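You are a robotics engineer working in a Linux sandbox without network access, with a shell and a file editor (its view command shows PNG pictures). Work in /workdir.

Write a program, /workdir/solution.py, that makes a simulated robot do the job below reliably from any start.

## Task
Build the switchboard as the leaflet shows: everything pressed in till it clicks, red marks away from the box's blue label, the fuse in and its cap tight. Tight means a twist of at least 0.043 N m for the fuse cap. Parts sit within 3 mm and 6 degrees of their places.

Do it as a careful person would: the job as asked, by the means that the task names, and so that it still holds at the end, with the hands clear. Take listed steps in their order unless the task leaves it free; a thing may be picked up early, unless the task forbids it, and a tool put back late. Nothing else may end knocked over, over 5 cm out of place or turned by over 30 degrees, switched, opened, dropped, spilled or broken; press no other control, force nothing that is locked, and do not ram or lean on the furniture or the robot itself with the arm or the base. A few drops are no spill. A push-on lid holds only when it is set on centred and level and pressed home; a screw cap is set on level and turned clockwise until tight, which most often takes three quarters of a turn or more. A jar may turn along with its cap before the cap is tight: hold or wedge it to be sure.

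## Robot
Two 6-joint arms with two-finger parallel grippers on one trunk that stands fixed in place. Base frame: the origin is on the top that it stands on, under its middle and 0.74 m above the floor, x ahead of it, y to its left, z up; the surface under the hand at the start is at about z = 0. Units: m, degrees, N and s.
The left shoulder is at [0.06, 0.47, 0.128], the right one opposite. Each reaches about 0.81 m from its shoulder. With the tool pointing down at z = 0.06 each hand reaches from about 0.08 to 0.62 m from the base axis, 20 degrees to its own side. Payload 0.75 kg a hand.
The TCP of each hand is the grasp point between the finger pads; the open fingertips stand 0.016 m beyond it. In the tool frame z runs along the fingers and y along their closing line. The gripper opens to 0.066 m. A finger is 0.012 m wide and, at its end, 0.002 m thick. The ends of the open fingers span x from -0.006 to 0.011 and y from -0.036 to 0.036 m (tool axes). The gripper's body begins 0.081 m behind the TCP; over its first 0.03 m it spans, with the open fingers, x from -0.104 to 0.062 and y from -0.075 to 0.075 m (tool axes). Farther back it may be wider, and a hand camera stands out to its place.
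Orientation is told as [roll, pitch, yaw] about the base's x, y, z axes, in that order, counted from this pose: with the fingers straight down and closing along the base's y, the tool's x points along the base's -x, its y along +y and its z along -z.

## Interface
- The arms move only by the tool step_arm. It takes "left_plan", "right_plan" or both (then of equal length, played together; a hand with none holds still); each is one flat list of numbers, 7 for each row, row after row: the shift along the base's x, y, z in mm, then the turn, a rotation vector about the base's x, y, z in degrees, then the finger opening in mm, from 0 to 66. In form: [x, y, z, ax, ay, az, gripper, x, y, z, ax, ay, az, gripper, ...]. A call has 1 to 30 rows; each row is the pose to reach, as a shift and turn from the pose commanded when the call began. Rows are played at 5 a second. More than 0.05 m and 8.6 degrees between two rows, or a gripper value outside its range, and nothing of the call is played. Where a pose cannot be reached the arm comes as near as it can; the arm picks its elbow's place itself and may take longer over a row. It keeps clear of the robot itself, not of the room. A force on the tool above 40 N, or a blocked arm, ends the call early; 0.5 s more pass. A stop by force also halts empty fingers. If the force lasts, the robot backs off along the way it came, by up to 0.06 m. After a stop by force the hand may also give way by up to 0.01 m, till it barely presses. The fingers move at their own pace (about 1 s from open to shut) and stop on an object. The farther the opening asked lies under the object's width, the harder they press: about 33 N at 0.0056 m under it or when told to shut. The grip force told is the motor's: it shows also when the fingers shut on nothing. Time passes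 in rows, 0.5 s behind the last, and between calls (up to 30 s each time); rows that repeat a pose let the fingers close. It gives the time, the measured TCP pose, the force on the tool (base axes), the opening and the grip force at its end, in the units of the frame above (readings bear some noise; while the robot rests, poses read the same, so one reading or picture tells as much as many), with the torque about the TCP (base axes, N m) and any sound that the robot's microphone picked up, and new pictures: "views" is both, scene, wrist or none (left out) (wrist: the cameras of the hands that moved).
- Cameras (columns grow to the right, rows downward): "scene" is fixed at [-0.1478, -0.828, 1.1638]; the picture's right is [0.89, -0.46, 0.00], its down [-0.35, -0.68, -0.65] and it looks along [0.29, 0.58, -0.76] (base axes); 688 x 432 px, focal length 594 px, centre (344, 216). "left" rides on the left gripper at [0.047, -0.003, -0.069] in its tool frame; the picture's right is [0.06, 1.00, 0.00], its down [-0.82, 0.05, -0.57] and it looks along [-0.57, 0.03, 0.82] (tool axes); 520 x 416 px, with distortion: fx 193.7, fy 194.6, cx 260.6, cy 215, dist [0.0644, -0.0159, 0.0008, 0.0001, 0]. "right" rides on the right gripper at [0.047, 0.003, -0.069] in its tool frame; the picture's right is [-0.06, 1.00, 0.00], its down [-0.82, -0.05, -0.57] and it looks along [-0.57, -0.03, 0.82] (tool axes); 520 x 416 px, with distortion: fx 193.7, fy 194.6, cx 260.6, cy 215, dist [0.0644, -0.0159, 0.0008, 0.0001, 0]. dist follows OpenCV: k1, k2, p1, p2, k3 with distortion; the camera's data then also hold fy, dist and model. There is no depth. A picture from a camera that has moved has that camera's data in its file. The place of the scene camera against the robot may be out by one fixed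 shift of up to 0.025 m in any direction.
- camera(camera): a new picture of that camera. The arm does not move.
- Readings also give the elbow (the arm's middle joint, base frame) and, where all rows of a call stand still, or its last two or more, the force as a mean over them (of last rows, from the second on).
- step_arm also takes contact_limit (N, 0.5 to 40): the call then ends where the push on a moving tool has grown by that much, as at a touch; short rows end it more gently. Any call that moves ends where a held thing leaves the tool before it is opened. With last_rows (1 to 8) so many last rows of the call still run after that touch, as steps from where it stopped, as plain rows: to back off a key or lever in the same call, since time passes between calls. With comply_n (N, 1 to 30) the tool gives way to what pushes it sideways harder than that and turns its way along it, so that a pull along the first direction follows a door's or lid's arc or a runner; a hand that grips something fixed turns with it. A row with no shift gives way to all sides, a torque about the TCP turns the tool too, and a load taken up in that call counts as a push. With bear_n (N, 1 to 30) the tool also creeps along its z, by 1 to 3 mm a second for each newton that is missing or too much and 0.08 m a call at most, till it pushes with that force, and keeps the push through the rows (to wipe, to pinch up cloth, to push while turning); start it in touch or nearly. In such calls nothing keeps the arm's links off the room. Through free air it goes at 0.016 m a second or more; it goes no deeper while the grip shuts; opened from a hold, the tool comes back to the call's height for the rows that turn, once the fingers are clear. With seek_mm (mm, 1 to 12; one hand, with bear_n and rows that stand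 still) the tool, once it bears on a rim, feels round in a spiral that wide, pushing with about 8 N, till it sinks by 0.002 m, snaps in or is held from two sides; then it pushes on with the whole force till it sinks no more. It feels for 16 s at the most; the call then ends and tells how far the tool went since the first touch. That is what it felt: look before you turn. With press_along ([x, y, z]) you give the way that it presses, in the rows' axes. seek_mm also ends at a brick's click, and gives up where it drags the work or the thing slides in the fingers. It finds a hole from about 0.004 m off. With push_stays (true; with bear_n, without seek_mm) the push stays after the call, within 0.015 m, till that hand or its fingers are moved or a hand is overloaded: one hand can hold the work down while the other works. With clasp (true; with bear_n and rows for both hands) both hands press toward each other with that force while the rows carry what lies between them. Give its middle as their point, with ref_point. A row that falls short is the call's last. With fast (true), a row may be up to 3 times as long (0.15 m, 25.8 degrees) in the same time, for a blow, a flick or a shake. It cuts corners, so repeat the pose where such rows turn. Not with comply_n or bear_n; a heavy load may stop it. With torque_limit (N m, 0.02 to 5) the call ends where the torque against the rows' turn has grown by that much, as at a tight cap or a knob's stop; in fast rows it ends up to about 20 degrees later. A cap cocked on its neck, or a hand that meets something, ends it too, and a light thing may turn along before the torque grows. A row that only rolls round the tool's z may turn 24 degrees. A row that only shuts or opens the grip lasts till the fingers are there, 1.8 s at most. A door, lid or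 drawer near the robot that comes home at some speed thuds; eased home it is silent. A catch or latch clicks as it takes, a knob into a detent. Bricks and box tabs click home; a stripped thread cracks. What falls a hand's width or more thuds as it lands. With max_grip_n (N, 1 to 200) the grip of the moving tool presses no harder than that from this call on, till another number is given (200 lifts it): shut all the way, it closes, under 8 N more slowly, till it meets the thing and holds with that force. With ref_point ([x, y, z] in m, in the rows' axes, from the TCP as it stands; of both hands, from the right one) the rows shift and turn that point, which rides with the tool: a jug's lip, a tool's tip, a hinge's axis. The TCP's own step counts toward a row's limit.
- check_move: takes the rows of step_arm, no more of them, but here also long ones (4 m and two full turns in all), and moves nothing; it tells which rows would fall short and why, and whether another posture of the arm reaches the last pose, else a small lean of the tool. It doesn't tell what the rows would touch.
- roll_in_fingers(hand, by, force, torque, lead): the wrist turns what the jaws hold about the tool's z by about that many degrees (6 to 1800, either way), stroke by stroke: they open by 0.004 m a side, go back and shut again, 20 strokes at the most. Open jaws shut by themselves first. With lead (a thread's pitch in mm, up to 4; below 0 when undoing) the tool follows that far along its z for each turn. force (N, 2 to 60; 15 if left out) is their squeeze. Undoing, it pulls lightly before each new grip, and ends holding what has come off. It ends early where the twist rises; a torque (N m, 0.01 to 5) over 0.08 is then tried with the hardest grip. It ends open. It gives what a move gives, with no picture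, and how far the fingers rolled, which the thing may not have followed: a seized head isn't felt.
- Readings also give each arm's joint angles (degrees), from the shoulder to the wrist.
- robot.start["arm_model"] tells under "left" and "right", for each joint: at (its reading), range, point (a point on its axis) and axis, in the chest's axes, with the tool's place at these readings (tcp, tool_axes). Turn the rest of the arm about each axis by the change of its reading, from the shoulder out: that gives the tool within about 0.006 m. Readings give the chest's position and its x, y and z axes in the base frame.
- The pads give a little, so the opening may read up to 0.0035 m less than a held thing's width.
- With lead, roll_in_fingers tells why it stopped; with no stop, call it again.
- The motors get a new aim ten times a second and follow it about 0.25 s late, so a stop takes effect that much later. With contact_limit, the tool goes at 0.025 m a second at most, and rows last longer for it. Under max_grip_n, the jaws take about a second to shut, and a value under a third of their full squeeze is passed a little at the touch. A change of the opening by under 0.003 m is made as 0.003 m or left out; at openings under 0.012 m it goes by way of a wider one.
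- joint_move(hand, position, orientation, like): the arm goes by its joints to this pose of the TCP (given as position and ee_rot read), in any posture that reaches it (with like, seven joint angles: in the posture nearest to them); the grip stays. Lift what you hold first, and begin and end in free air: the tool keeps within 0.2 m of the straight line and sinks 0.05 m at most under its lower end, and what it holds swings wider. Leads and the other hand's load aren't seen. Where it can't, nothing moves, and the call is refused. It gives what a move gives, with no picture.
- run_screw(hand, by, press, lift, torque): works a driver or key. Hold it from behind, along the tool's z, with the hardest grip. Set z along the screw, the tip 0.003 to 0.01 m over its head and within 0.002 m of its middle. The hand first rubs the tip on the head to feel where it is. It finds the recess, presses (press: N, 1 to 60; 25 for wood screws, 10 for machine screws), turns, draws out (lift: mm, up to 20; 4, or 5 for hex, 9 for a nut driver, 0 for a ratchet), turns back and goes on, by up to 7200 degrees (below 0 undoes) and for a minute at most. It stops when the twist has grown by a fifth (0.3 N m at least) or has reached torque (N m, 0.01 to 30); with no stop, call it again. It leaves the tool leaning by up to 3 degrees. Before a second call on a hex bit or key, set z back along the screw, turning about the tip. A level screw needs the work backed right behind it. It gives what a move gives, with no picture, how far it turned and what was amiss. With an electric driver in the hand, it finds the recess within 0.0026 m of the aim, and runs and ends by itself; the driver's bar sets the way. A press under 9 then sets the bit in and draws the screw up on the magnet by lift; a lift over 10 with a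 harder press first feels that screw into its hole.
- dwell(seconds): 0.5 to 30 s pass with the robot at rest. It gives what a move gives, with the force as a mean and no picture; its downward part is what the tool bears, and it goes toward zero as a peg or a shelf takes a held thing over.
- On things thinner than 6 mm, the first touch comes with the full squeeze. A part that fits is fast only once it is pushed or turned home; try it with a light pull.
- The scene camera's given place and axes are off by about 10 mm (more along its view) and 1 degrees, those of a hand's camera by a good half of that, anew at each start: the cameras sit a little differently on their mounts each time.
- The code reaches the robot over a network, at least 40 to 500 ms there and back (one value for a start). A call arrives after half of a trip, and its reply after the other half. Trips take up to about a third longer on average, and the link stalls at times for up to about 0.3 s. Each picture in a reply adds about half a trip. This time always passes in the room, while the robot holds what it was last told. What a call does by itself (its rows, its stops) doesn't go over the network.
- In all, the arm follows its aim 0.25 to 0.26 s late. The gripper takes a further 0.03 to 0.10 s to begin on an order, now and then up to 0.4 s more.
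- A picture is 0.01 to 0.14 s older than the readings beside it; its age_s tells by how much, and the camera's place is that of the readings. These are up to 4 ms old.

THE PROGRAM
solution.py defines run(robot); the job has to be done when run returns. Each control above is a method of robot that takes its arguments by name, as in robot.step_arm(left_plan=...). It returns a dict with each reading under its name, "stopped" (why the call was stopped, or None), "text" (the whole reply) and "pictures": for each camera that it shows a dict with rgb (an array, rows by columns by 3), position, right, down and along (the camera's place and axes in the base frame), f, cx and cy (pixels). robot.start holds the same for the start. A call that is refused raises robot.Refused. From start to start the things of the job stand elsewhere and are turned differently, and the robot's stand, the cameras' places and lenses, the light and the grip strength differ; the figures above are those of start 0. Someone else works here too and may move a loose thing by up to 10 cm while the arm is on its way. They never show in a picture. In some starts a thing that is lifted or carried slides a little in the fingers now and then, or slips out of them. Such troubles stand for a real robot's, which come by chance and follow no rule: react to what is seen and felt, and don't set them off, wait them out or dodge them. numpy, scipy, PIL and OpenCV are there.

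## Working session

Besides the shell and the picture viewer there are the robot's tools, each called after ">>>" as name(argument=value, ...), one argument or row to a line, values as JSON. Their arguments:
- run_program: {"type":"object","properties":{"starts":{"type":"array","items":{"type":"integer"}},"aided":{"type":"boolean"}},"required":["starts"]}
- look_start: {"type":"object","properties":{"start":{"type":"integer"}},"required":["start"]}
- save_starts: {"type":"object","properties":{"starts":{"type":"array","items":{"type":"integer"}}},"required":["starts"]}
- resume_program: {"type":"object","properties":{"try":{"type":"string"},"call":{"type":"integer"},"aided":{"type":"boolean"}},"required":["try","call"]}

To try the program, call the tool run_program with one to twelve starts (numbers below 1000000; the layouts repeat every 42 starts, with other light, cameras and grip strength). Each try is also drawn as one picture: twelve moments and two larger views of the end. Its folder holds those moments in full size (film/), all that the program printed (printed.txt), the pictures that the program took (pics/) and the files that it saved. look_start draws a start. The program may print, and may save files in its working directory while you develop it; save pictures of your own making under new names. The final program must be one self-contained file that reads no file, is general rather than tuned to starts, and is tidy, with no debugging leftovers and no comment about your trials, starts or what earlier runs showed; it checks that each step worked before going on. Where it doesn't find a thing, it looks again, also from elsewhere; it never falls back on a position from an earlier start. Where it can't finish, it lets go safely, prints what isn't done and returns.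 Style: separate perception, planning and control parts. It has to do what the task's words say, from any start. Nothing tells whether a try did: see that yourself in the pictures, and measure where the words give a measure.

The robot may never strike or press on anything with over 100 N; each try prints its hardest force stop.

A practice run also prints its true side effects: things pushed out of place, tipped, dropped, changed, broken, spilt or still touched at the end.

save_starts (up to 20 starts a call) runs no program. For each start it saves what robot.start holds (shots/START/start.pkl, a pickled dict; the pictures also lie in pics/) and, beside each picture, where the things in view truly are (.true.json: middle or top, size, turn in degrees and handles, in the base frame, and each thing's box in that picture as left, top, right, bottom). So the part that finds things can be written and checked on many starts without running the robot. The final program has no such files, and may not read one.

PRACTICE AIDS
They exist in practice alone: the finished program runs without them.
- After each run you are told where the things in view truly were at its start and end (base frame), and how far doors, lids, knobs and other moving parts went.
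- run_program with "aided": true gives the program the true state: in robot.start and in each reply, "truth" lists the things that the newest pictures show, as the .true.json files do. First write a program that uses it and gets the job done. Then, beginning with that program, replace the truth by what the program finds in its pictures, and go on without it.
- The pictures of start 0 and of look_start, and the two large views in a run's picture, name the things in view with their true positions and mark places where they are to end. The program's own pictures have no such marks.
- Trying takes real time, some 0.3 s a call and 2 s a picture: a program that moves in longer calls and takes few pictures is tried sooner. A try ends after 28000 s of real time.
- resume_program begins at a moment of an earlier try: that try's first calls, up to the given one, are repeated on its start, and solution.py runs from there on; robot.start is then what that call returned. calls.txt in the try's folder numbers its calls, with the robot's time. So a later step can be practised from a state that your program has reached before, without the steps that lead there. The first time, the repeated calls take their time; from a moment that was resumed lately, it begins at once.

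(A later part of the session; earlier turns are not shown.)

```bash
cd /workdir; cat src/55_skills*
```

```text
PARKED = {hand: radial_pose(hand, 0, 230, 290) for hand in HANDS}
IN_HAND = spread((0.9, 0.4, 0.9), (0.7, 1.2, 0.7))
HOPS = np.array([0 * Z, 1.2 * Y, -1.2 * Y, 1.6 * X, -1.6 * X, 0 * Z])
TIGHT = 2 * 0.043  # N m
CAP_OPENING = 30.0
BOX_CREEP = spread((2, 2, 0), (0, 0, 1))


class Worker:
    """Looks, takes and sets down, with the map kept up to date."""

    def __init__(self, robot):
        self.robot, self.world = robot, World()
        self.planner = Planner(self.world)
        self.arms = {hand: Arm(robot, hand) for hand in HANDS}
        self.busy, self.load, self.width, self.failed_grips = None, None, 0.0, []
        self.troubles = Trouble, robot.Refused, np.linalg.LinAlgError

    def where(self, hand):
        return self.world.hand_pose(hand, self.arms[hand].joints)

    def check_load(self, hand):
        """Notices where the carried part has left the fingers."""
        if self.load is not None and self.arms[hand].opening < max(self.width - 8, 0.25 * self.width):
            thing, self.load = self.load, None
            self.world.lose(thing, self.where(hand)[:3, 3])
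            raise Trouble(f'the {thing.kind} slipped out of the fingers')

    def follow(self, hand, path, **options):
        done = self.arms[hand].follow(path, **options)
        self.check_load(hand)
        return done

    def glide(self, hand, pose, step=12.0, **options):
        """Moves the hand straight to a pose."""
        here = self.where(hand)
        gap = untwist(inverse(here) @ pose)
        count = int(max(norm(gap[:3]) / step, norm(gap[3:]) / (4 * DEG))) + 1
        return self.follow(hand, self.world.joints_for(hand, blend(here, pose, np.arange(1, count + 1) / count)), **options)

    def rise(self, hand, height=HOVER):
        return self.glide(hand, raised(hand, shift(height * Z) @ self.where(hand), 0, 602))

    def lower(self, hand, pose, limit=6.0, step=3.0):
        """Lets the hand down to a pose in small steps. Tells how far above it something bore it up, or 0."""
        arm, height = self.arms[hand], self.where(hand)[2, 3] - pose[2, 3]
        way = np.sign(self.world.joints_for(hand, pose) - self.world.joints_for(hand, shift(Z) @ pose)) * (0, 1, 1, 0, 1, 0)
        for left in np.linspace(height, 0, int(abs(height) / step) + 2)[1:]:
            arm.press(self.world.joints_for(hand, shift(left * Z) @ pose), way)
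            self.check_load(hand)
            height = self.where(hand)[2, 3] - pose[2, 3]
            if height < 0.3:
                break
            if arm.force[2] > limit:
                note('   borne', height, arm.force)  #D
                arm.press(self.world.joints_for(hand, shift(height * Z) @ pose), way)
                return height
        return 0

    def bear(self, hand, pose, forces, floor=-np.inf):
        """Bears down with these forces in turn, over the place of a pose and no lower than a floor above it.

        Tells whether something clicked.
        """
        arm, clicks = self.arms[hand], self.arms[hand].clicks
        way = np.sign(self.world.joints_for(hand, pose) - self.world.joints_for(hand, shift(Z) @ pose)) * (0, 1, 1, 0, 1, 0)
        push = np.zeros(3)
        if not forces or self.where(hand)[2, 3] - pose[2, 3] < floor:
            return False
        for force in forces:
            height = self.where(hand)[2, 3] - pose[2, 3]
            if height < floor:
                break
            push[2] = -force
            went = arm.press(self.world.joints_for(hand, shift(height * Z) @ pose), way, push)
            note('   bear', force, arm.force, (self.where(hand) - pose)[:3, 3])  #D
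            push[:2] += 0.4 * arm.force[:2]
            if arm.clicks > clicks or not went:
                break
        arm.press(self.world.joints_for(hand, shift((self.where(hand)[2, 3] - pose[2, 3]) * Z) @ pose), 0)
        return arm.clicks > clicks

    def change_to(self, hand):
        """Gets the other hand out of this one's way."""
        if self.busy not in (None, hand):
            self.travel(self.busy, PARKED[self.busy])
        self.busy = hand

    def travel(self, hand, pose):
        """Takes the hand round the obstacles to a pose."""
        self.change_to(hand)
        arm = self.arms[hand]
        width = arm.jaws - JAW_ROOM if self.load is None else self.width
        for _ in range(2):
            paths = self.planner.routes(hand, arm.joints, pose, width, self.load)
            if self.follow(hand, next((path for path in paths if self.clears_body(hand, path, arm.jaws)), paths[0])):
                return
        raise Trouble(f'the {hand} arm was stopped on its way')

    def clears_body(self, hand, path, opening):
        """Asks the robot about a path of joint angles that comes near its own body."""
        arm, path = self.arms[hand], np.array(path)
        if not near_the_body(chain(hand, path)[0]):
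            return True
        rows = np.reshape(arm.rows(arm.aim(path[::-len(path) // 30][::-1], 0)), (-1, 7))
        rows[:, 6] = opening
        text = self.robot.check_move(**{f'{hand}_plan': rows.ravel().tolist()})['text']
        note('   check', chain(hand, path[-1])[0][:3, 3], text[:150]) if 'short' in text else 0  #D
        return 'body' not in text

    def reachable(self, hand, pose, width):
        """Rules out grips that have failed, and poses that the robot's own body is in the way of."""
        for other, failed in self.failed_grips:
            if other == hand and norm(pose[:3, 3] - failed[:3, 3]) < 15 and norm(untwist(inverse(failed) @ pose)[3:]) < 12 * DEG:
                return False
        if not near_the_body(pose):
            return True
        over = raised(hand, pose, 200, 580)
        descent = within_range(self.world.joints_for(hand, blend(over, shift(-3 * Z) @ pose, np.linspace(0, 1, 6))))
        return self.clears_body(hand, [*joint_steps(self.arms[hand].joints, descent[0]), *descent], min(width + JAW_ROOM, OPEN))

    def look(self, hand, reach=280, lost=None):
        """Takes a picture and brings the map up to date with it."""
        view = self.arms[hand].view()
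        self.world.prepare(view)
        self.check_load(hand)
        if self.load is not None:
            self.world.track(view, self.load)
        self.world.sweep(view, reach, lost)
        self.planner.relief.carve(view, self.world.camera(view))
        return view

    def look_at_box(self, hand):
        """Takes a picture in which the box, or most of what is in it, has to be where it is thought to be."""
        view = self.look(hand)
        if self.world.box.seen_in is not view and not self.world.measure_contents(view):
            self.rise(hand)
            self.find_box()
            raise Trouble('the box had moved')
        return view

    def survey(self):
        for hand, arm in self.arms.items():
            views = []
            for opening in (22, 44, OPEN):
                arm.set_jaws(opening)
                views.append(arm.view())
            self.world.mounts[hand], quality = find_mount(views)
            note(hand, 'mount', untwist(inverse(CAMERA_MOUNT[hand]) @ self.world.mounts[hand]) / [1, 1, 1, DEG, DEG, DEG], quality)  #D
            self.travel(hand, PARKED[hand])
        views = []
        for hand in HANDS[::-1]:
            for pose in survey_poses(hand):
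                self.travel(hand, pose)
                views.append(self.arms[hand].view())
        if not learn_world(self.world, views):
            raise Trouble('the box was not found')
        for view in views:
            self.world.sweep(view)
        for view in views:
            self.planner.relief.carve(view, self.world.camera(view))
        self.planner.relief.update(self.world)

    def take(self, thing, carry):
        """Grips a part as planned and lifts it. Tells False, with the hand still clear, if the plan is out of date."""
        world, hand, arm = self.world, carry.hand, self.arms[carry.hand]
        planned, kind = world.pose_of(thing), thing.kind
        if hand != self.busy:
            self.change_to(hand)
            if not self.reachable(hand, planned @ carry.grip, carry.width):
                return False
        arm.jaws = min(carry.width + JAW_ROOM, OPEN)
        self.travel(hand, shift(HOVER * Z) @ planned @ carry.grip)
        for height in (16, 0):
            view = self.look(hand)
            if thing.parent is not None:
                world.measure(view, thing)
            change = untwist(inverse(planned) @ world.pose_of(thing))
            note('  take', thing.kind, height, thing.seen_in is view, change / [1, 1, 1, DEG, DEG, DEG])  #D
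            if thing not in world.things or thing.kind != kind or norm(change[:3]) > 10 or norm(change[3:]) > 12 * DEG:
                self.rise(hand, HOVER - 16) if not height else None
                return False
            if height and view not in (thing.seen_in, thing.parent and thing.parent.seen_in):
                self.failed_grips.append((hand, planned @ carry.grip))
                if not thing.best_fit:
                    world.lose(thing, planned[:3, 3])
                thing.best_fit = 0
                raise Trouble(f'the {kind} is not clearly seen')
            pose = world.pose_of(thing) @ carry.grip
            if not self.glide(hand, shift(height * Z) @ pose):
                self.failed_grips.append((hand, pose))
                raise Trouble(f'the hand could not get down to the {kind}')
        for _ in range(2):
            if np.abs(self.where(hand)[:3, 3] - pose[:3, 3]).max() > 1.2:
                self.glide(hand, pose)
        miss = (inverse(self.where(hand)) @ pose)[:3, 3]
        arm.set_jaws(0)
        note('  grip', miss, 'opening', arm.opening, carry.width)  #D
        opening = arm.opening
        if not max(-5, -carry.width / 2) < opening - carry.width < 3.5:
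            arm.set_jaws(carry.width + JAW_ROOM)
            self.rise(hand)
            self.failed_grips.append((hand, pose))
            if kind == 'fuse' and thing.parent is not None and opening < 1 and thing.seen_in is not view:
                world.fuse_in_block = False
                world.lose(thing, pose[:3, 3])
            world.loosen(thing, spread((5, 5, 0), (0, 0, 10)))
            self.look(hand)
            raise Trouble(f'the grip on the {kind} is wrong')
        world.put(thing, shift(miss * (1, 0, 1)) @ inverse(carry.grip), IN_HAND, hand)
        if kind == 'knob':
            world.loosen(thing, turned(spread(0, (0, 0, 6)), inverse(thing.pose)))
        self.load, self.width = thing, carry.width
        world.fuse_in_block &= kind != 'fuse'
        self.rise(hand)
        self.look(hand)
        note('  held', untwist(thing.pose @ carry.grip) / [1, 1, 1, DEG, DEG, DEG])  #D
        return True

    def release(self, room=JAW_ROOM):
        thing, hand = self.load, self.load.parent
        pose = self.where(hand) @ thing.pose
        self.load = None
        self.arms[hand].set_jaws(self.width + room)
        self.world.put(thing, pose, spread(2, 3))
        return pose

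    def set_down(self, carry):
        """Stands the carried part on the table."""
        thing, hand = self.load, carry.hand
        self.travel(hand, shift(HOVER * Z) @ carry.target @ inverse(thing.pose))
        spin = thing.pose
        self.look(hand)
        if norm(untwist(inverse(spin) @ thing.pose)[3:]) > 8 * DEG:
            return
        lowest = off_the_table((carry.target @ inverse(thing.pose))[None], self.width)[0]
        self.glide(hand, shift(6 * Z) @ lowest)
        self.glide(hand, lowest, 3)
        pose = self.release()
        note('  set down', untwist(inverse(carry.target) @ pose) / [1, 1, 1, DEG, DEG, DEG])  #D
        self.world.put(thing, shift((pose - carry.target)[:3, 3] * (1, 1, 0)) @ carry.target, spread((2.5, 2.5, 0.25), (0.4, 0.4, 4)))
        self.rise(hand)
        self.look(hand)

    def lay_down(self):
        """Gets rid of a load that is held so awkwardly that it can't be stood anywhere."""
        thing, hand = self.load, self.load.parent
        pose = self.planner.laying_pose(thing, self.width)
        self.travel(hand, shift(HOVER * Z) @ pose)
        self.glide(hand, shift(8 * Z) @ pose)
        self.lower(hand, pose)
        self.world.lose(thing, self.release(2 * JAW_ROOM)[:3, 3])
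        self.rise(hand, 2 * HOVER)

    def hand_for(self, host, pose):
        """Where the hand must be for its load to be at a pose in another thing's frame."""
        return self.world.pose_of(host) @ pose @ inverse(self.load.pose)

    def bring(self, thing, host=None, goals=np.zeros((0, 4, 4)), costs=()):
        """Carries a part, with regrips on the table as needed, till it hangs over one of these poses in the
        host's frame, and tells which. Without goals it is stood upright on the table."""
        world, kind = self.world, thing.kind
        for _ in range(14):
            if thing not in world.things or (thing.kind != kind and host):
                raise Trouble(f'the {kind} is not where or what it seemed')
            self.planner.relief.update(world)
            carry = self.planner.next_carry(thing, world.pose_of(host) @ goals if host else goals, costs,
                                            self.reachable, self.width, host if host is not world.box else None)
            if carry is None:
                if self.load is not None and not host:
                    self.lay_down()
                elif thing.fallen:
                    world.lose(thing, world.pose_of(thing)[:3, 3])
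                raise Trouble(f'no way was found to move the {kind}')
            if self.load is None:
                self.take(thing, carry)
            elif carry.final:
                goal, grip = inverse(world.pose_of(host)) @ carry.target, thing.pose
                self.travel(carry.hand, shift(HOVER * Z) @ self.hand_for(host, goal))
                self.look(carry.hand)
                if norm(untwist(inverse(grip) @ thing.pose)[3:]) < 8 * DEG:
                    return goal
            else:
                self.set_down(carry)
                if host is None and self.load is None and world.pose_of(thing)[2, 2] > 0.99:
                    return None
        raise Trouble(f'the {kind} could not be brought to its place')

    def misfit(self, host, pose):
        """How the load is off a pose in the host's frame."""
        return untwist(inverse(self.world.pose_of(host) @ pose) @ self.where(self.load.parent) @ self.load.pose)

    def align(self, host, pose):
        """Holds the load at a pose in the host's frame, going by the pictures."""
        hand = self.load.parent
        for _ in range(4):
            self.glide(hand, self.hand_for(host, pose))
            before = self.misfit(host, pose)
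            view = self.look_at_box(hand)
            miss = self.misfit(host, pose)
            note('  align', miss / [1, 1, 1, DEG, DEG, DEG], (miss - before) / [1, 1, 1, DEG, DEG, DEG], self.load.seen_in is view)  #D
            if norm(miss[:2]) < 2.5 and norm(miss[3:]) < 1.5 * DEG:
                return

    def hover(self, hand, pose, tolerance):
        """Brings the hand over a pose as exactly as its joints allow."""
        for _ in range(4):
            miss = untwist(inverse(self.where(hand)) @ pose)
            if norm((self.where(hand) - pose)[:2, 3]) < tolerance and norm(miss[:3]) < 3 and norm(miss[3:]) < 0.6 * DEG:
                return
            self.glide(hand, pose)

    def insert(self, host, goal, entry, forces=(), lead_in=1.0):
        """Lets the load down into its place, whose mouth it meets so far above the goal, and tells how far above
        the goal it has come to rest. Where it is borne up at the mouth, it tries close by.

        Of the forces, the first two may be used at the mouth and the others farther in.
        """
        hand = self.load.parent
        for hop in lead_in * HOPS:
            if not hop.any():
                self.align(host, shift((entry + 5) * Z) @ goal)
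            pose = self.hand_for(host, shift(hop) @ goal)
            self.hover(hand, shift((entry + 4) * Z) @ pose, 0.6)
            if self.lower(hand, pose) > 1:
                self.bear(hand, pose, forces[:2], 1)
            note('  insert', hop, self.misfit(host, goal) / [1, 1, 1, DEG, DEG, DEG])  #D
            self.world.loosen(self.world.box, BOX_CREEP / 4)
            if self.misfit(host, goal)[2] < entry - 3.5:
                self.bear(hand, self.hand_for(host, goal @ shift(self.misfit(host, goal)[:3] * (1, 1, 0))), forces[2:], 1)
                self.world.loosen(self.world.box, BOX_CREEP)
                self.look(hand)
                miss = self.misfit(host, goal)
                note('  inserted', miss / [1, 1, 1, DEG, DEG, DEG])  #D
                if norm(miss[:2]) < 2.5 and miss[2] < entry - (5.5 if norm(miss[3:]) < 6 * DEG else 17):
                    return miss[2]
            self.rise(hand, entry + 5 - self.misfit(host, goal)[2])
        raise Trouble(f'the {self.load.kind} did not go into its place')

    def turn_cap(self, axis, steps, twists):
        """Turns the gripped cap clockwise about an upright axis by so many steps at most. Tells whether it is tight.

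        That shows in the twist on the wrist, as against those felt before, or else in that the box turns along.
        """
        world, hand, arm = self.world, self.busy, self.arms[self.busy]
        start, joints, box_before, dragged = self.where(hand), arm.joints, world.box.pose, 0
        blur = 0.25 * norm(start[:2, 2])
        for angle in TURNING_STEP * np.arange(1, steps + 1):
            spin = shift(axis) @ planar(0, 0, -angle, -CAP_PITCH * angle / (2 * np.pi)) @ shift(-axis)
            before, joints = joints, world.joints_for(hand, spin @ start)
            if not arm.press(joints, np.clip((joints - before) / DEG, -1, 1), -4 * Z):
                raise Trouble('the hand was stopped while it turned the cap')
            free_running = np.median([0.015] * 5 + twists)
            twists.append(arm.roll_torque)
            if twists[-1] - free_running < TIGHT / 2 - blur and not dragged:
                continue
            readings = [arm.roll_torque for _ in range(5) if arm.play([arm.command])]
            swing = np.r_[np.cross(Z, world.box.pose[:3, 3] - axis), Z] * 5 * DEG
            world.loosen(world.box, np.outer(swing, swing) + BOX_CREEP / 4)
            self.look(hand)
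            along = -heading((inverse(box_before) @ world.box.pose)[:, 0])
            box_before, dragged = world.box.pose, (dragged + 1) * (along > 0.4 * TURNING_STEP)
            note('   twist', len(twists) * 8, np.mean(readings) - free_running, free_running, blur, 'box', along / DEG)  #D
            if np.mean(readings) - free_running > TIGHT + blur or dragged > 1:
                return True
        return False

    def grip_cap(self, host, grip, hand):
        """Grips the cap that sits on its neck. The jaws shut about the neck's axis, which centres a loose cap."""
        world, arm = self.world, self.arms[hand]
        arm.jaws = CAP_OPENING
        self.travel(hand, shift(HOVER * Z) @ world.pose_of(host) @ grip)
        for height in (15, 0):
            self.look_at_box(hand)
            self.glide(hand, shift(height * Z) @ world.pose_of(host) @ grip)
        self.hover(hand, world.pose_of(host) @ grip, 0.6)
        arm.set_jaws(0)
        return 15 < arm.opening < 21

    def leave_cap(self):
        arm = self.arms[self.busy]
        arm.press(arm.joints, 0)
        arm.set_jaws(CAP_OPENING)
        self.rise(self.busy, 25)
        self.world.loosen(self.world.box, BOX_CREEP)

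    def push_home(self, thing, spot, travel, forces):
        """Presses with the fingertips on a spot of a part that has so far to go, till it clicks."""
        world, clicks = self.world, self.clicks()
        hand, pose, opening = self.planner.poke(thing, spot, sorted(HANDS, key=lambda hand: hand != self.busy))
        self.arms[hand].jaws = opening
        if hand != self.busy or norm((self.where(hand) - pose)[:, 2]) > 0.1 or norm((self.where(hand) - pose)[:, 0]) > 0.1:
            self.travel(hand, shift(HOVER * Z) @ pose)
            before = world.pose_of(thing)
            self.look_at_box(hand)
            pose = world.pose_of(thing) @ inverse(before) @ pose
        self.arms[hand].set_jaws(opening)
        self.glide(hand, shift(5 * Z) @ pose)
        self.hover(hand, shift(5 * Z) @ pose, 1)
        self.lower(hand, shift(-(travel + 3) * Z) @ pose, 4)
        if self.clicks() == clicks:
            self.bear(hand, pose, forces)
        self.rise(hand, 20)
        self.arms[hand].jaws = OPEN
        self.rise(hand, HOVER - 20)
        world.loosen(world.box, BOX_CREEP)

    def clicks(self):
        return sum(arm.clicks for arm in self.arms.values())

    def look_at(self, point, tried, facing=Z, distances=(150, 200, 260), without=(), lost=None):
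        """Looks at a point from a place unlike those tried before; gives the picture, or None."""
        hands = HANDS if self.load is None else [self.load.parent]
        choices = itertools.islice(self.planner.viewpoints(point, facing, distances, tried, hands, without), 8)
        choice = next((choice for choice in choices if self.reachable(*choice, OPEN)), None)
        if choice is None:
            return None
        if self.load is None:
            self.arms[choice[0]].jaws = OPEN
        self.travel(*choice)
        view = self.look(choice[0], 400, lost)
        tried.append(self.world.camera(view)[:3, 3])
        return view

    def inspect(self, thing, margin):
        """Looks at a part's face till its kind and the side of its mark are clear."""
        tried = []
        while thing in self.world.things and thing.certainty < margin and len(tried) < 3:
            pose = self.world.pose_of(thing)
            if not self.look_at(apply(pose, thing.shape.high * Z), tried, pose[:3, 2], without=[thing]):
                return
            note('  inspect', thing.kind, thing.kind_margin, thing.turn_margin)  #D

    def find_box(self):
        tried, box = [], self.world.box
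        for _ in range(4):
            view = self.look_at(apply(box.pose, 60 * Z), tried, distances=(260, 300))
            if view and self.world.refind_box(view):
                return
        raise Trouble('the box is lost')

    def search_round(self, kind, found, place, views, count=3, distances=(200, 240)):
        """Looks at a place from several sides, and closer at what may be a part that lies tilted there."""
        for _ in range(2):
            tried = []
            for _ in range(count):
                view = self.look_at(place, tried, distances=distances, lost=kind)
                views += [view] if view else []
                if found():
                    return True
            near = [view for view in views if norm(self.world.camera(view)[:3, 3] - place) < 330][-7:]
            pose = self.world.guess_fallen(near, kind, place, self.planner.relief.distance) if len(tried) > 1 else None
            if pose is None:
                return False
            place, count, distances = apply(pose, SHAPES[kind].middle), 4, (130, 170)
        self.world.add_fallen(kind, pose, near[::-1])
        return found()

    def search(self, kind, found):
        """Looks where something was lost, on the box, at what is unexplained, and all over the table, till found() holds."""
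        world, search_round = self.world, functools.partial(self.search_round, kind, found, views=[])
        note('  SEARCH', kind, world.last_loss, np.round([p for p in world.open_riddles() if self.planner.in_the_open(p)][:8]).tolist())  #D
        if world.last_loss is not None and search_round(world.last_loss, distances=(240, 290)):
            return True
        if search_round(apply(world.box.pose, PLATE_TOP * Z)):
            return True
        for azimuth, count in ((8, 1), (-8, 3)):
            for place in [place for place in world.open_riddles() if self.planner.in_the_open(place)][:8]:
                if search_round(place, count=count, distances=(150, 200, 260)):
                    return True
            for thing in world.standing():
                if thing.parent is None and thing.best_fit < 0.85:
                    world.remove(thing)
            for hand in HANDS:
                self.arms[hand].jaws = OPEN
                for pose in survey_poses(hand, azimuth):
                    self.travel(hand, pose)
                    self.look(hand, 400, kind)
                    if found():
                        return True
        return False

    def recover(self):
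        """Gets the hand clear after a trouble, and stands its load on the table."""
        if self.busy and self.where(self.busy)[2, 3] < 90:
            self.rise(self.busy, 110 - self.where(self.busy)[2, 3])
        if self.load is not None:
            self.bring(self.load)

    def withdraw(self):
        """Leaves the hands empty and clear of everything, as far as that can be done."""
        for move in (self.recover, self.recover, lambda: self.busy and self.travel(self.busy, PARKED[self.busy])):
            with contextlib.suppress(*self.troubles):
                move()
```

```bash
cd /workdir; cat src/60_job*; cat dev/x_drop.py
```

```text
# ======================================================================================================
# The job
# ======================================================================================================

SURE = 60
HALF_TURNS, ANY_TURN = (planar(0, 0, np.arange(0, 360, step) * DEG) for step in (180, 30))
PRESS_FORCES = (10, 15, 20, 24, 28, 32, 35, 35)
PRESS_SPOTS = {'switch': [(0, 0, 33.5)], 'fuse holder': [(0, 0, NECK_TOP)], 'pilot light': [(0, 0, 32)],
               'bell push': [(0, 0, 33.3)], 'regulator': [(0, -9, FACE_HEIGHT)], 'socket': [(0, 0, FACE_HEIGHT)],
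               'frame': [(x, 0, 8) for x in (0, 30, -30)], 'knob': [(0, 0, 16)]}
KIT = [kind for kind, _ in SLOTS] + ['frame', 'frame', 'knob', 'fuse', 'fuse cap']


class Job:
    """The leaflet's steps, each tried again where it goes wrong."""

    def __init__(self, robot):
        self.worker = Worker(robot)
        self.world, self.planner = self.worker.world, self.worker.planner
        self.fitted, self.twists, self.earlier_clicks = {}, [], 0

    def candidates(self, kind):
        """The loose parts that lie on the box and may be of this kind, or else that seem to be, or else that may be."""
        parts = [thing for thing in self.world.things if kind in thing.kinds and thing not in self.fitted.values()
                 and (thing.kind == kind or thing.kind_margin < SURE)]
        in_the_way = [part for part in parts if part.fallen and apply(part.pose, part.shape.middle)[2] > 30]
        return in_the_way or [part for part in parts if part.kind == kind and part.kind_margin > SURE / 3] or parts

    def all_known(self, kind):
        """Whether the map holds as many parts with this kind's outline as the kit has."""
        kinds = LOOKALIKES[kind][0]
        return sum(thing.kind in kinds for thing in self.world.things) >= sum(other in kinds for other in KIT)

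    def choose(self, kind):
        """A loose part that is surely of this kind."""
        worker = self.worker
        if not self.all_known(kind):
            worker.search(kind, lambda: self.all_known(kind))
        for _ in range(20):
            if not self.candidates(kind) and not worker.search(kind, lambda: self.candidates(kind)):
                break
            part = min(self.candidates(kind), key=lambda part: (part.parent is None, -part.certainty))
            if part.certainty < SURE and part.parent is None:
                worker.inspect(part, SURE)
            if part.kind == kind and part.certainty > SURE / 2 and part in self.world.things:
                return part
            if part in self.world.things and (part.certainty < SURE / 2 or part.fallen):
                worker.bring(part)
        raise Trouble(f'no {kind} was found')

    def settle(self, part, pose, doubt):
        """Finds how high a part sits in the box, which is thought to be at a pose. Tells whether it was seen."""
        worker, world = self.worker, self.world
        world.put(part, pose, spread((0.3, 0.3, doubt), 0.5), world.box)
        return world.measure(worker.look_at_box(worker.busy), part)

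    def leave(self, name, *guesses):
        """Lets go of the load in the box, and makes sure that it is there."""
        self.fitted[name] = self.worker.load
        self.worker.release(8)
        self.world.put(self.fitted[name], guesses[0][0], spread(1, 1), self.world.box)
        self.worker.rise(self.worker.busy, 25)
        self.verify(name, *guesses)

    def verify(self, name, *guesses):
        """Makes sure that a part is in the box, at one of these (pose, doubt) pairs."""
        part, tried = self.fitted[name], []
        while not any(self.settle(part, *guess) for guess in guesses):
            middle = apply(self.world.pose_of(part), part.shape.high * Z)
            if len(tried) > 1 or not self.worker.look_at(middle, tried, without=[part]):
                self.forget(name)

    def forget(self, name):
        part = self.fitted.pop(name)
        self.world.lose(part, self.world.pose_of(part)[:3, 3])
        raise Trouble(f'the {part.kind} is not where it was left')

    def fit_module(self, number):
        kind, seat = SLOTS[number]
        worker, world = self.worker, self.world
        if number not in self.fitted:
            part = self.choose(kind)
            spins = HALF_TURNS[:part.shape.turns]
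            goals = np.array([shift(height * Z) @ seat @ spin for height in (5, 9, 13) for spin in spins])
            goal = worker.bring(part, world.box, goals, np.repeat([0, 0.7, 2], len(spins)))
            stop = goal[2, 3] - seat[2, 3]
            height = worker.insert(world.box, goal, BODY_HEIGHT - stop, (10, 12, 14, 17, 20, 20))
            note('  let go at', height + stop)  #D
            self.leave(number, (shift(height * Z) @ goal, 4), (shift((1 - stop) * Z) @ goal, 1.5))
            note('  rest', mm(inverse(seat) @ part.pose))  #D
        self.press_home(number, seat @ planar(0, 0, np.pi * (self.fitted[number].pose[0, 0] < 0)))

    def clicked(self):
        return self.worker.clicks() > self.earlier_clicks

    def press_home(self, name, seat):
        """Presses a part till it clicks. Unless it does so, or sits flush after all, it counts as loose."""
        part = self.fitted[name]
        for spot in (3 * PRESS_SPOTS[part.kind])[:3]:
            if not self.clicked():
                self.worker.push_home(part, spot, part.pose[2, 3] - seat[2, 3] + 1, PRESS_FORCES)
                seen = self.settle(part, seat, 1.5) or self.settle(part, shift(5 * Z) @ seat, 4)
                note('  pushed', part.kind, seen, self.clicked(), mm(inverse(seat) @ part.pose))  #D
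        if not self.clicked() and part.pose[2, 3] - seat[2, 3] > 0.8:
            del self.fitted[name]
            raise Trouble(f'the {part.kind} did not click')
        note('  SEATED', name, part.kind, self.clicked(), mm(inverse(seat) @ part.pose))  #D
        self.world.put(part, seat, spread(0.2, 0.3), self.world.box)

    def press_on(self, name, kind, host, seats, entry):
        """Sets a frame or the knob on and presses it home, in the grip or else with the fingertips."""
        worker, world = self.worker, self.world
        in_box = inverse(world.box.pose) @ world.pose_of(host)
        if name not in self.fitted:
            goal = worker.bring(self.choose(kind), host, seats, np.zeros(len(seats)))
            worker.insert(host, goal, entry, (8, 10), 1.3)
            if not self.clicked():
                worker.bear(worker.busy, worker.hand_for(host, goal), PRESS_FORCES)
            self.leave(name, (in_box @ goal, 1.5))
        self.press_home(name, max(in_box @ seats, key=lambda seat: seat[:3, 0] @ self.fitted[name].pose[:3, 0]))

    def fit_frame(self, number):
        self.press_on(f'frame {number}', 'frame', self.world.box, FRAME_SEATS[number] @ HALF_TURNS, 9)

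    def fit_knob(self):
        self.press_on('knob', 'knob', self.fitted[REGULATOR], FACE_SEAT[None], SHAFT_TOP - FACE_HEIGHT)

    def fit_fuse(self):
        worker, world, holder = self.worker, self.world, self.fitted[HOLDER]
        if 'fuse' in self.fitted:
            return self.verify('fuse', (holder.pose @ FUSE_SEAT, 1))
        part = self.choose('fuse')
        ends = np.array([np.eye(4), rigid(turn(np.pi * Y), 32 * Z)])
        goals = (shift(2 * Z) @ FUSE_SEAT @ ANY_TURN[:, None] @ ends).reshape(-1, 4, 4)
        goal = worker.bring(part, holder, goals, np.zeros(len(goals)))
        if goal[2, 2] < 0:
            goal = goal @ ends[1]
            world.put(part, part.pose @ ends[1], IN_HAND, part.parent)
        worker.insert(holder, goal, NECK_TOP - goal[2, 3], lead_in=1.8)
        self.leave('fuse', (holder.pose @ FUSE_SEAT, 1))
        note('  SEATED fuse', mm(inverse(holder.pose @ FUSE_SEAT) @ part.pose))  #D

    def plan_stroke(self, grips, hands):
        """The hand for a stroke of the cap, its first pose in the holder's frame, and the number of steps."""
        holder = self.fitted[HOLDER]
        inside = [self.fitted[name] for name in (HOLDER, 'fuse', 'cap') if name in self.fitted]
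        hand, poses = self.planner.stroke(self.world.pose_of(holder) @ CAP_ON_NECK, grips, hands, inside)
        note('  stroke', hand, len(poses) * 8, poses[0][:3, 2])  #D
        return hand, CAP_ON_NECK @ poses[0], len(poses) - 1

    def seat_cap(self):
        """Sets the cap on its neck and keeps hold of it. Tells by how many steps it can be turned in that grip."""
        worker, holder, cap = self.worker, self.fitted[HOLDER], self.choose('fuse cap')
        worker.bring(cap, holder, CAP_ON_NECK @ ANY_TURN, np.zeros(len(ANY_TURN)))
        hand, grip, steps = self.plan_stroke([inverse(cap.pose)], [cap.parent])
        goal = shift(-Z) @ grip @ cap.pose
        worker.travel(hand, shift(HOVER * Z) @ worker.hand_for(holder, goal))
        worker.look(hand)
        worker.insert(holder, goal, 13, lead_in=1.8)
        self.fitted['cap'], self.twists, worker.load = cap, [], None
        self.world.put(cap, holder.pose @ CAP_ON_NECK, spread(0.5, 1), self.world.box)
        return steps

    def regrip_cap(self):
        hand, grip, steps = self.plan_stroke(TURNING_GRIPS, HANDS)
        if not self.worker.grip_cap(self.fitted[HOLDER], grip, hand):
            self.worker.leave_cap()
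            self.forget('cap')
        return steps

    def fit_cap(self):
        worker, holder, tight = self.worker, self.fitted[HOLDER], False
        while not tight:
            if len(self.twists) * TURNING_STEP > 6 * 2 * np.pi:
                raise Trouble('the cap does not get tight')
            steps = self.regrip_cap() if 'cap' in self.fitted else self.seat_cap()
            try:
                tight = worker.turn_cap(self.world.pose_of(holder)[:3, 3], steps, self.twists)
            finally:
                worker.leave_cap()
        cap, seat = self.fitted['cap'], holder.pose @ FACE_SEAT
        self.verify('cap', (seat, 1.5))
        note('  SEATED cap', len(self.twists) * 8, mm(inverse(seat) @ cap.pose))  #D
        if cap.pose[2, 3] - seat[2, 3] > 1.2:
            raise Trouble('the cap is tight but stands proud')

    def persist(self, step):
        """Tries a step till it works. Gives None then, or else the last trouble."""
        self.earlier_clicks, last = self.worker.clicks(), None
        for _ in range(8):
            try:
                if last:
                    self.worker.recover()
                step()
                return None
            except self.worker.troubles as trouble:
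                note('TROUBLE', trouble)  #D
                last = trouble
        return last

    def steps(self):
        """The leaflet's steps, each with its name."""
        yield 'finding the parts', self.worker.survey
        for number, (kind, _) in enumerate(SLOTS):
            yield f'module {number + 1} ({kind})', functools.partial(self.fit_module, number)
        for number in range(len(FRAME_SEATS)):
            yield f'cover frame {number + 1}', functools.partial(self.fit_frame, number)
        yield from (('knob', self.fit_knob), ('fuse', self.fit_fuse), ('fuse cap', self.fit_cap))

    def work(self, steps):
        """Takes the steps in their order, as far as they work, and leaves the hands clear."""
        for done, (_, step) in enumerate(steps):
            trouble = self.persist(step)
            if trouble:
                print(f'Stopped: {trouble}. Not done:', ', '.join(name for name, _ in steps[done:]))
                break
            checkpoint(str(len(steps) - done - 1), self)  #D
        self.worker.withdraw()


def run(robot):
    job = Job(robot)
    job.work(list(job.steps()))

_follow = Worker.follow
_state = dict(step=0, done=set(), rng=None)
CHANCE = {'knob': 0.9, 'fuse cap': 0.9, 'fuse': 0.6, 'frame': 0.35}
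def follow(self, hand, path, **o):
    rng = _state['rng']
    if self.load is not None and len(path) > 8 and _state['step'] not in _state['done'] and _sys._getframe(1).f_code.co_name == 'travel':
        _state['done'].add(_state['step'])
        if rng.random() < CHANCE.get(self.load.kind, 0.22):
            where = np.array([apply(self.world.hand_pose(hand, q) @ self.load.pose, self.load.shape.middle) for q in path])
            over = np.flatnonzero(self.world.box.shape.distance(apply(inverse(self.world.box.pose), where * (1, 1, 0) + 20 * Z)) < 5)
            k = rng.choice(over) if len(over) and rng.random() < (0.4 if self.load.kind in ('knob', 'fuse', 'fuse cap') else 0.9) else rng.integers(2, len(path))
            arm = self.arms[hand]; _follow(self, hand, path[:max(k, 1)])
            note('DROP', self.load.kind, where[max(k, 1) - 1].round(), 'in box', apply(inverse(self.world.box.pose), where[max(k, 1) - 1]).round())
            arm.jaws = OPEN; arm.play(list(arm.aim(np.array(path[max(k, 1) - 1:k + 3]), 0)) + [arm.aim(path[min(k + 2, len(path) - 1)], 0)] * 3); self.rise(hand, 20); arm.set_jaws(0)
            self.check_load(hand)
    return _follow(self, hand, path, **o)
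Worker.follow = follow
_persist = Job.persist
def persist(self, step):
    _state['step'] += 1
    return _persist(self, step)
Job.persist = persist
def run(robot):
    _state['rng'] = np.random.default_rng(int(abs(robot.start['left_position'][0] * 1e4 + robot.start['right_position'][1] * 3e4)) + 1)
    job = Job(robot)
    job.work(list(job.steps()))
```

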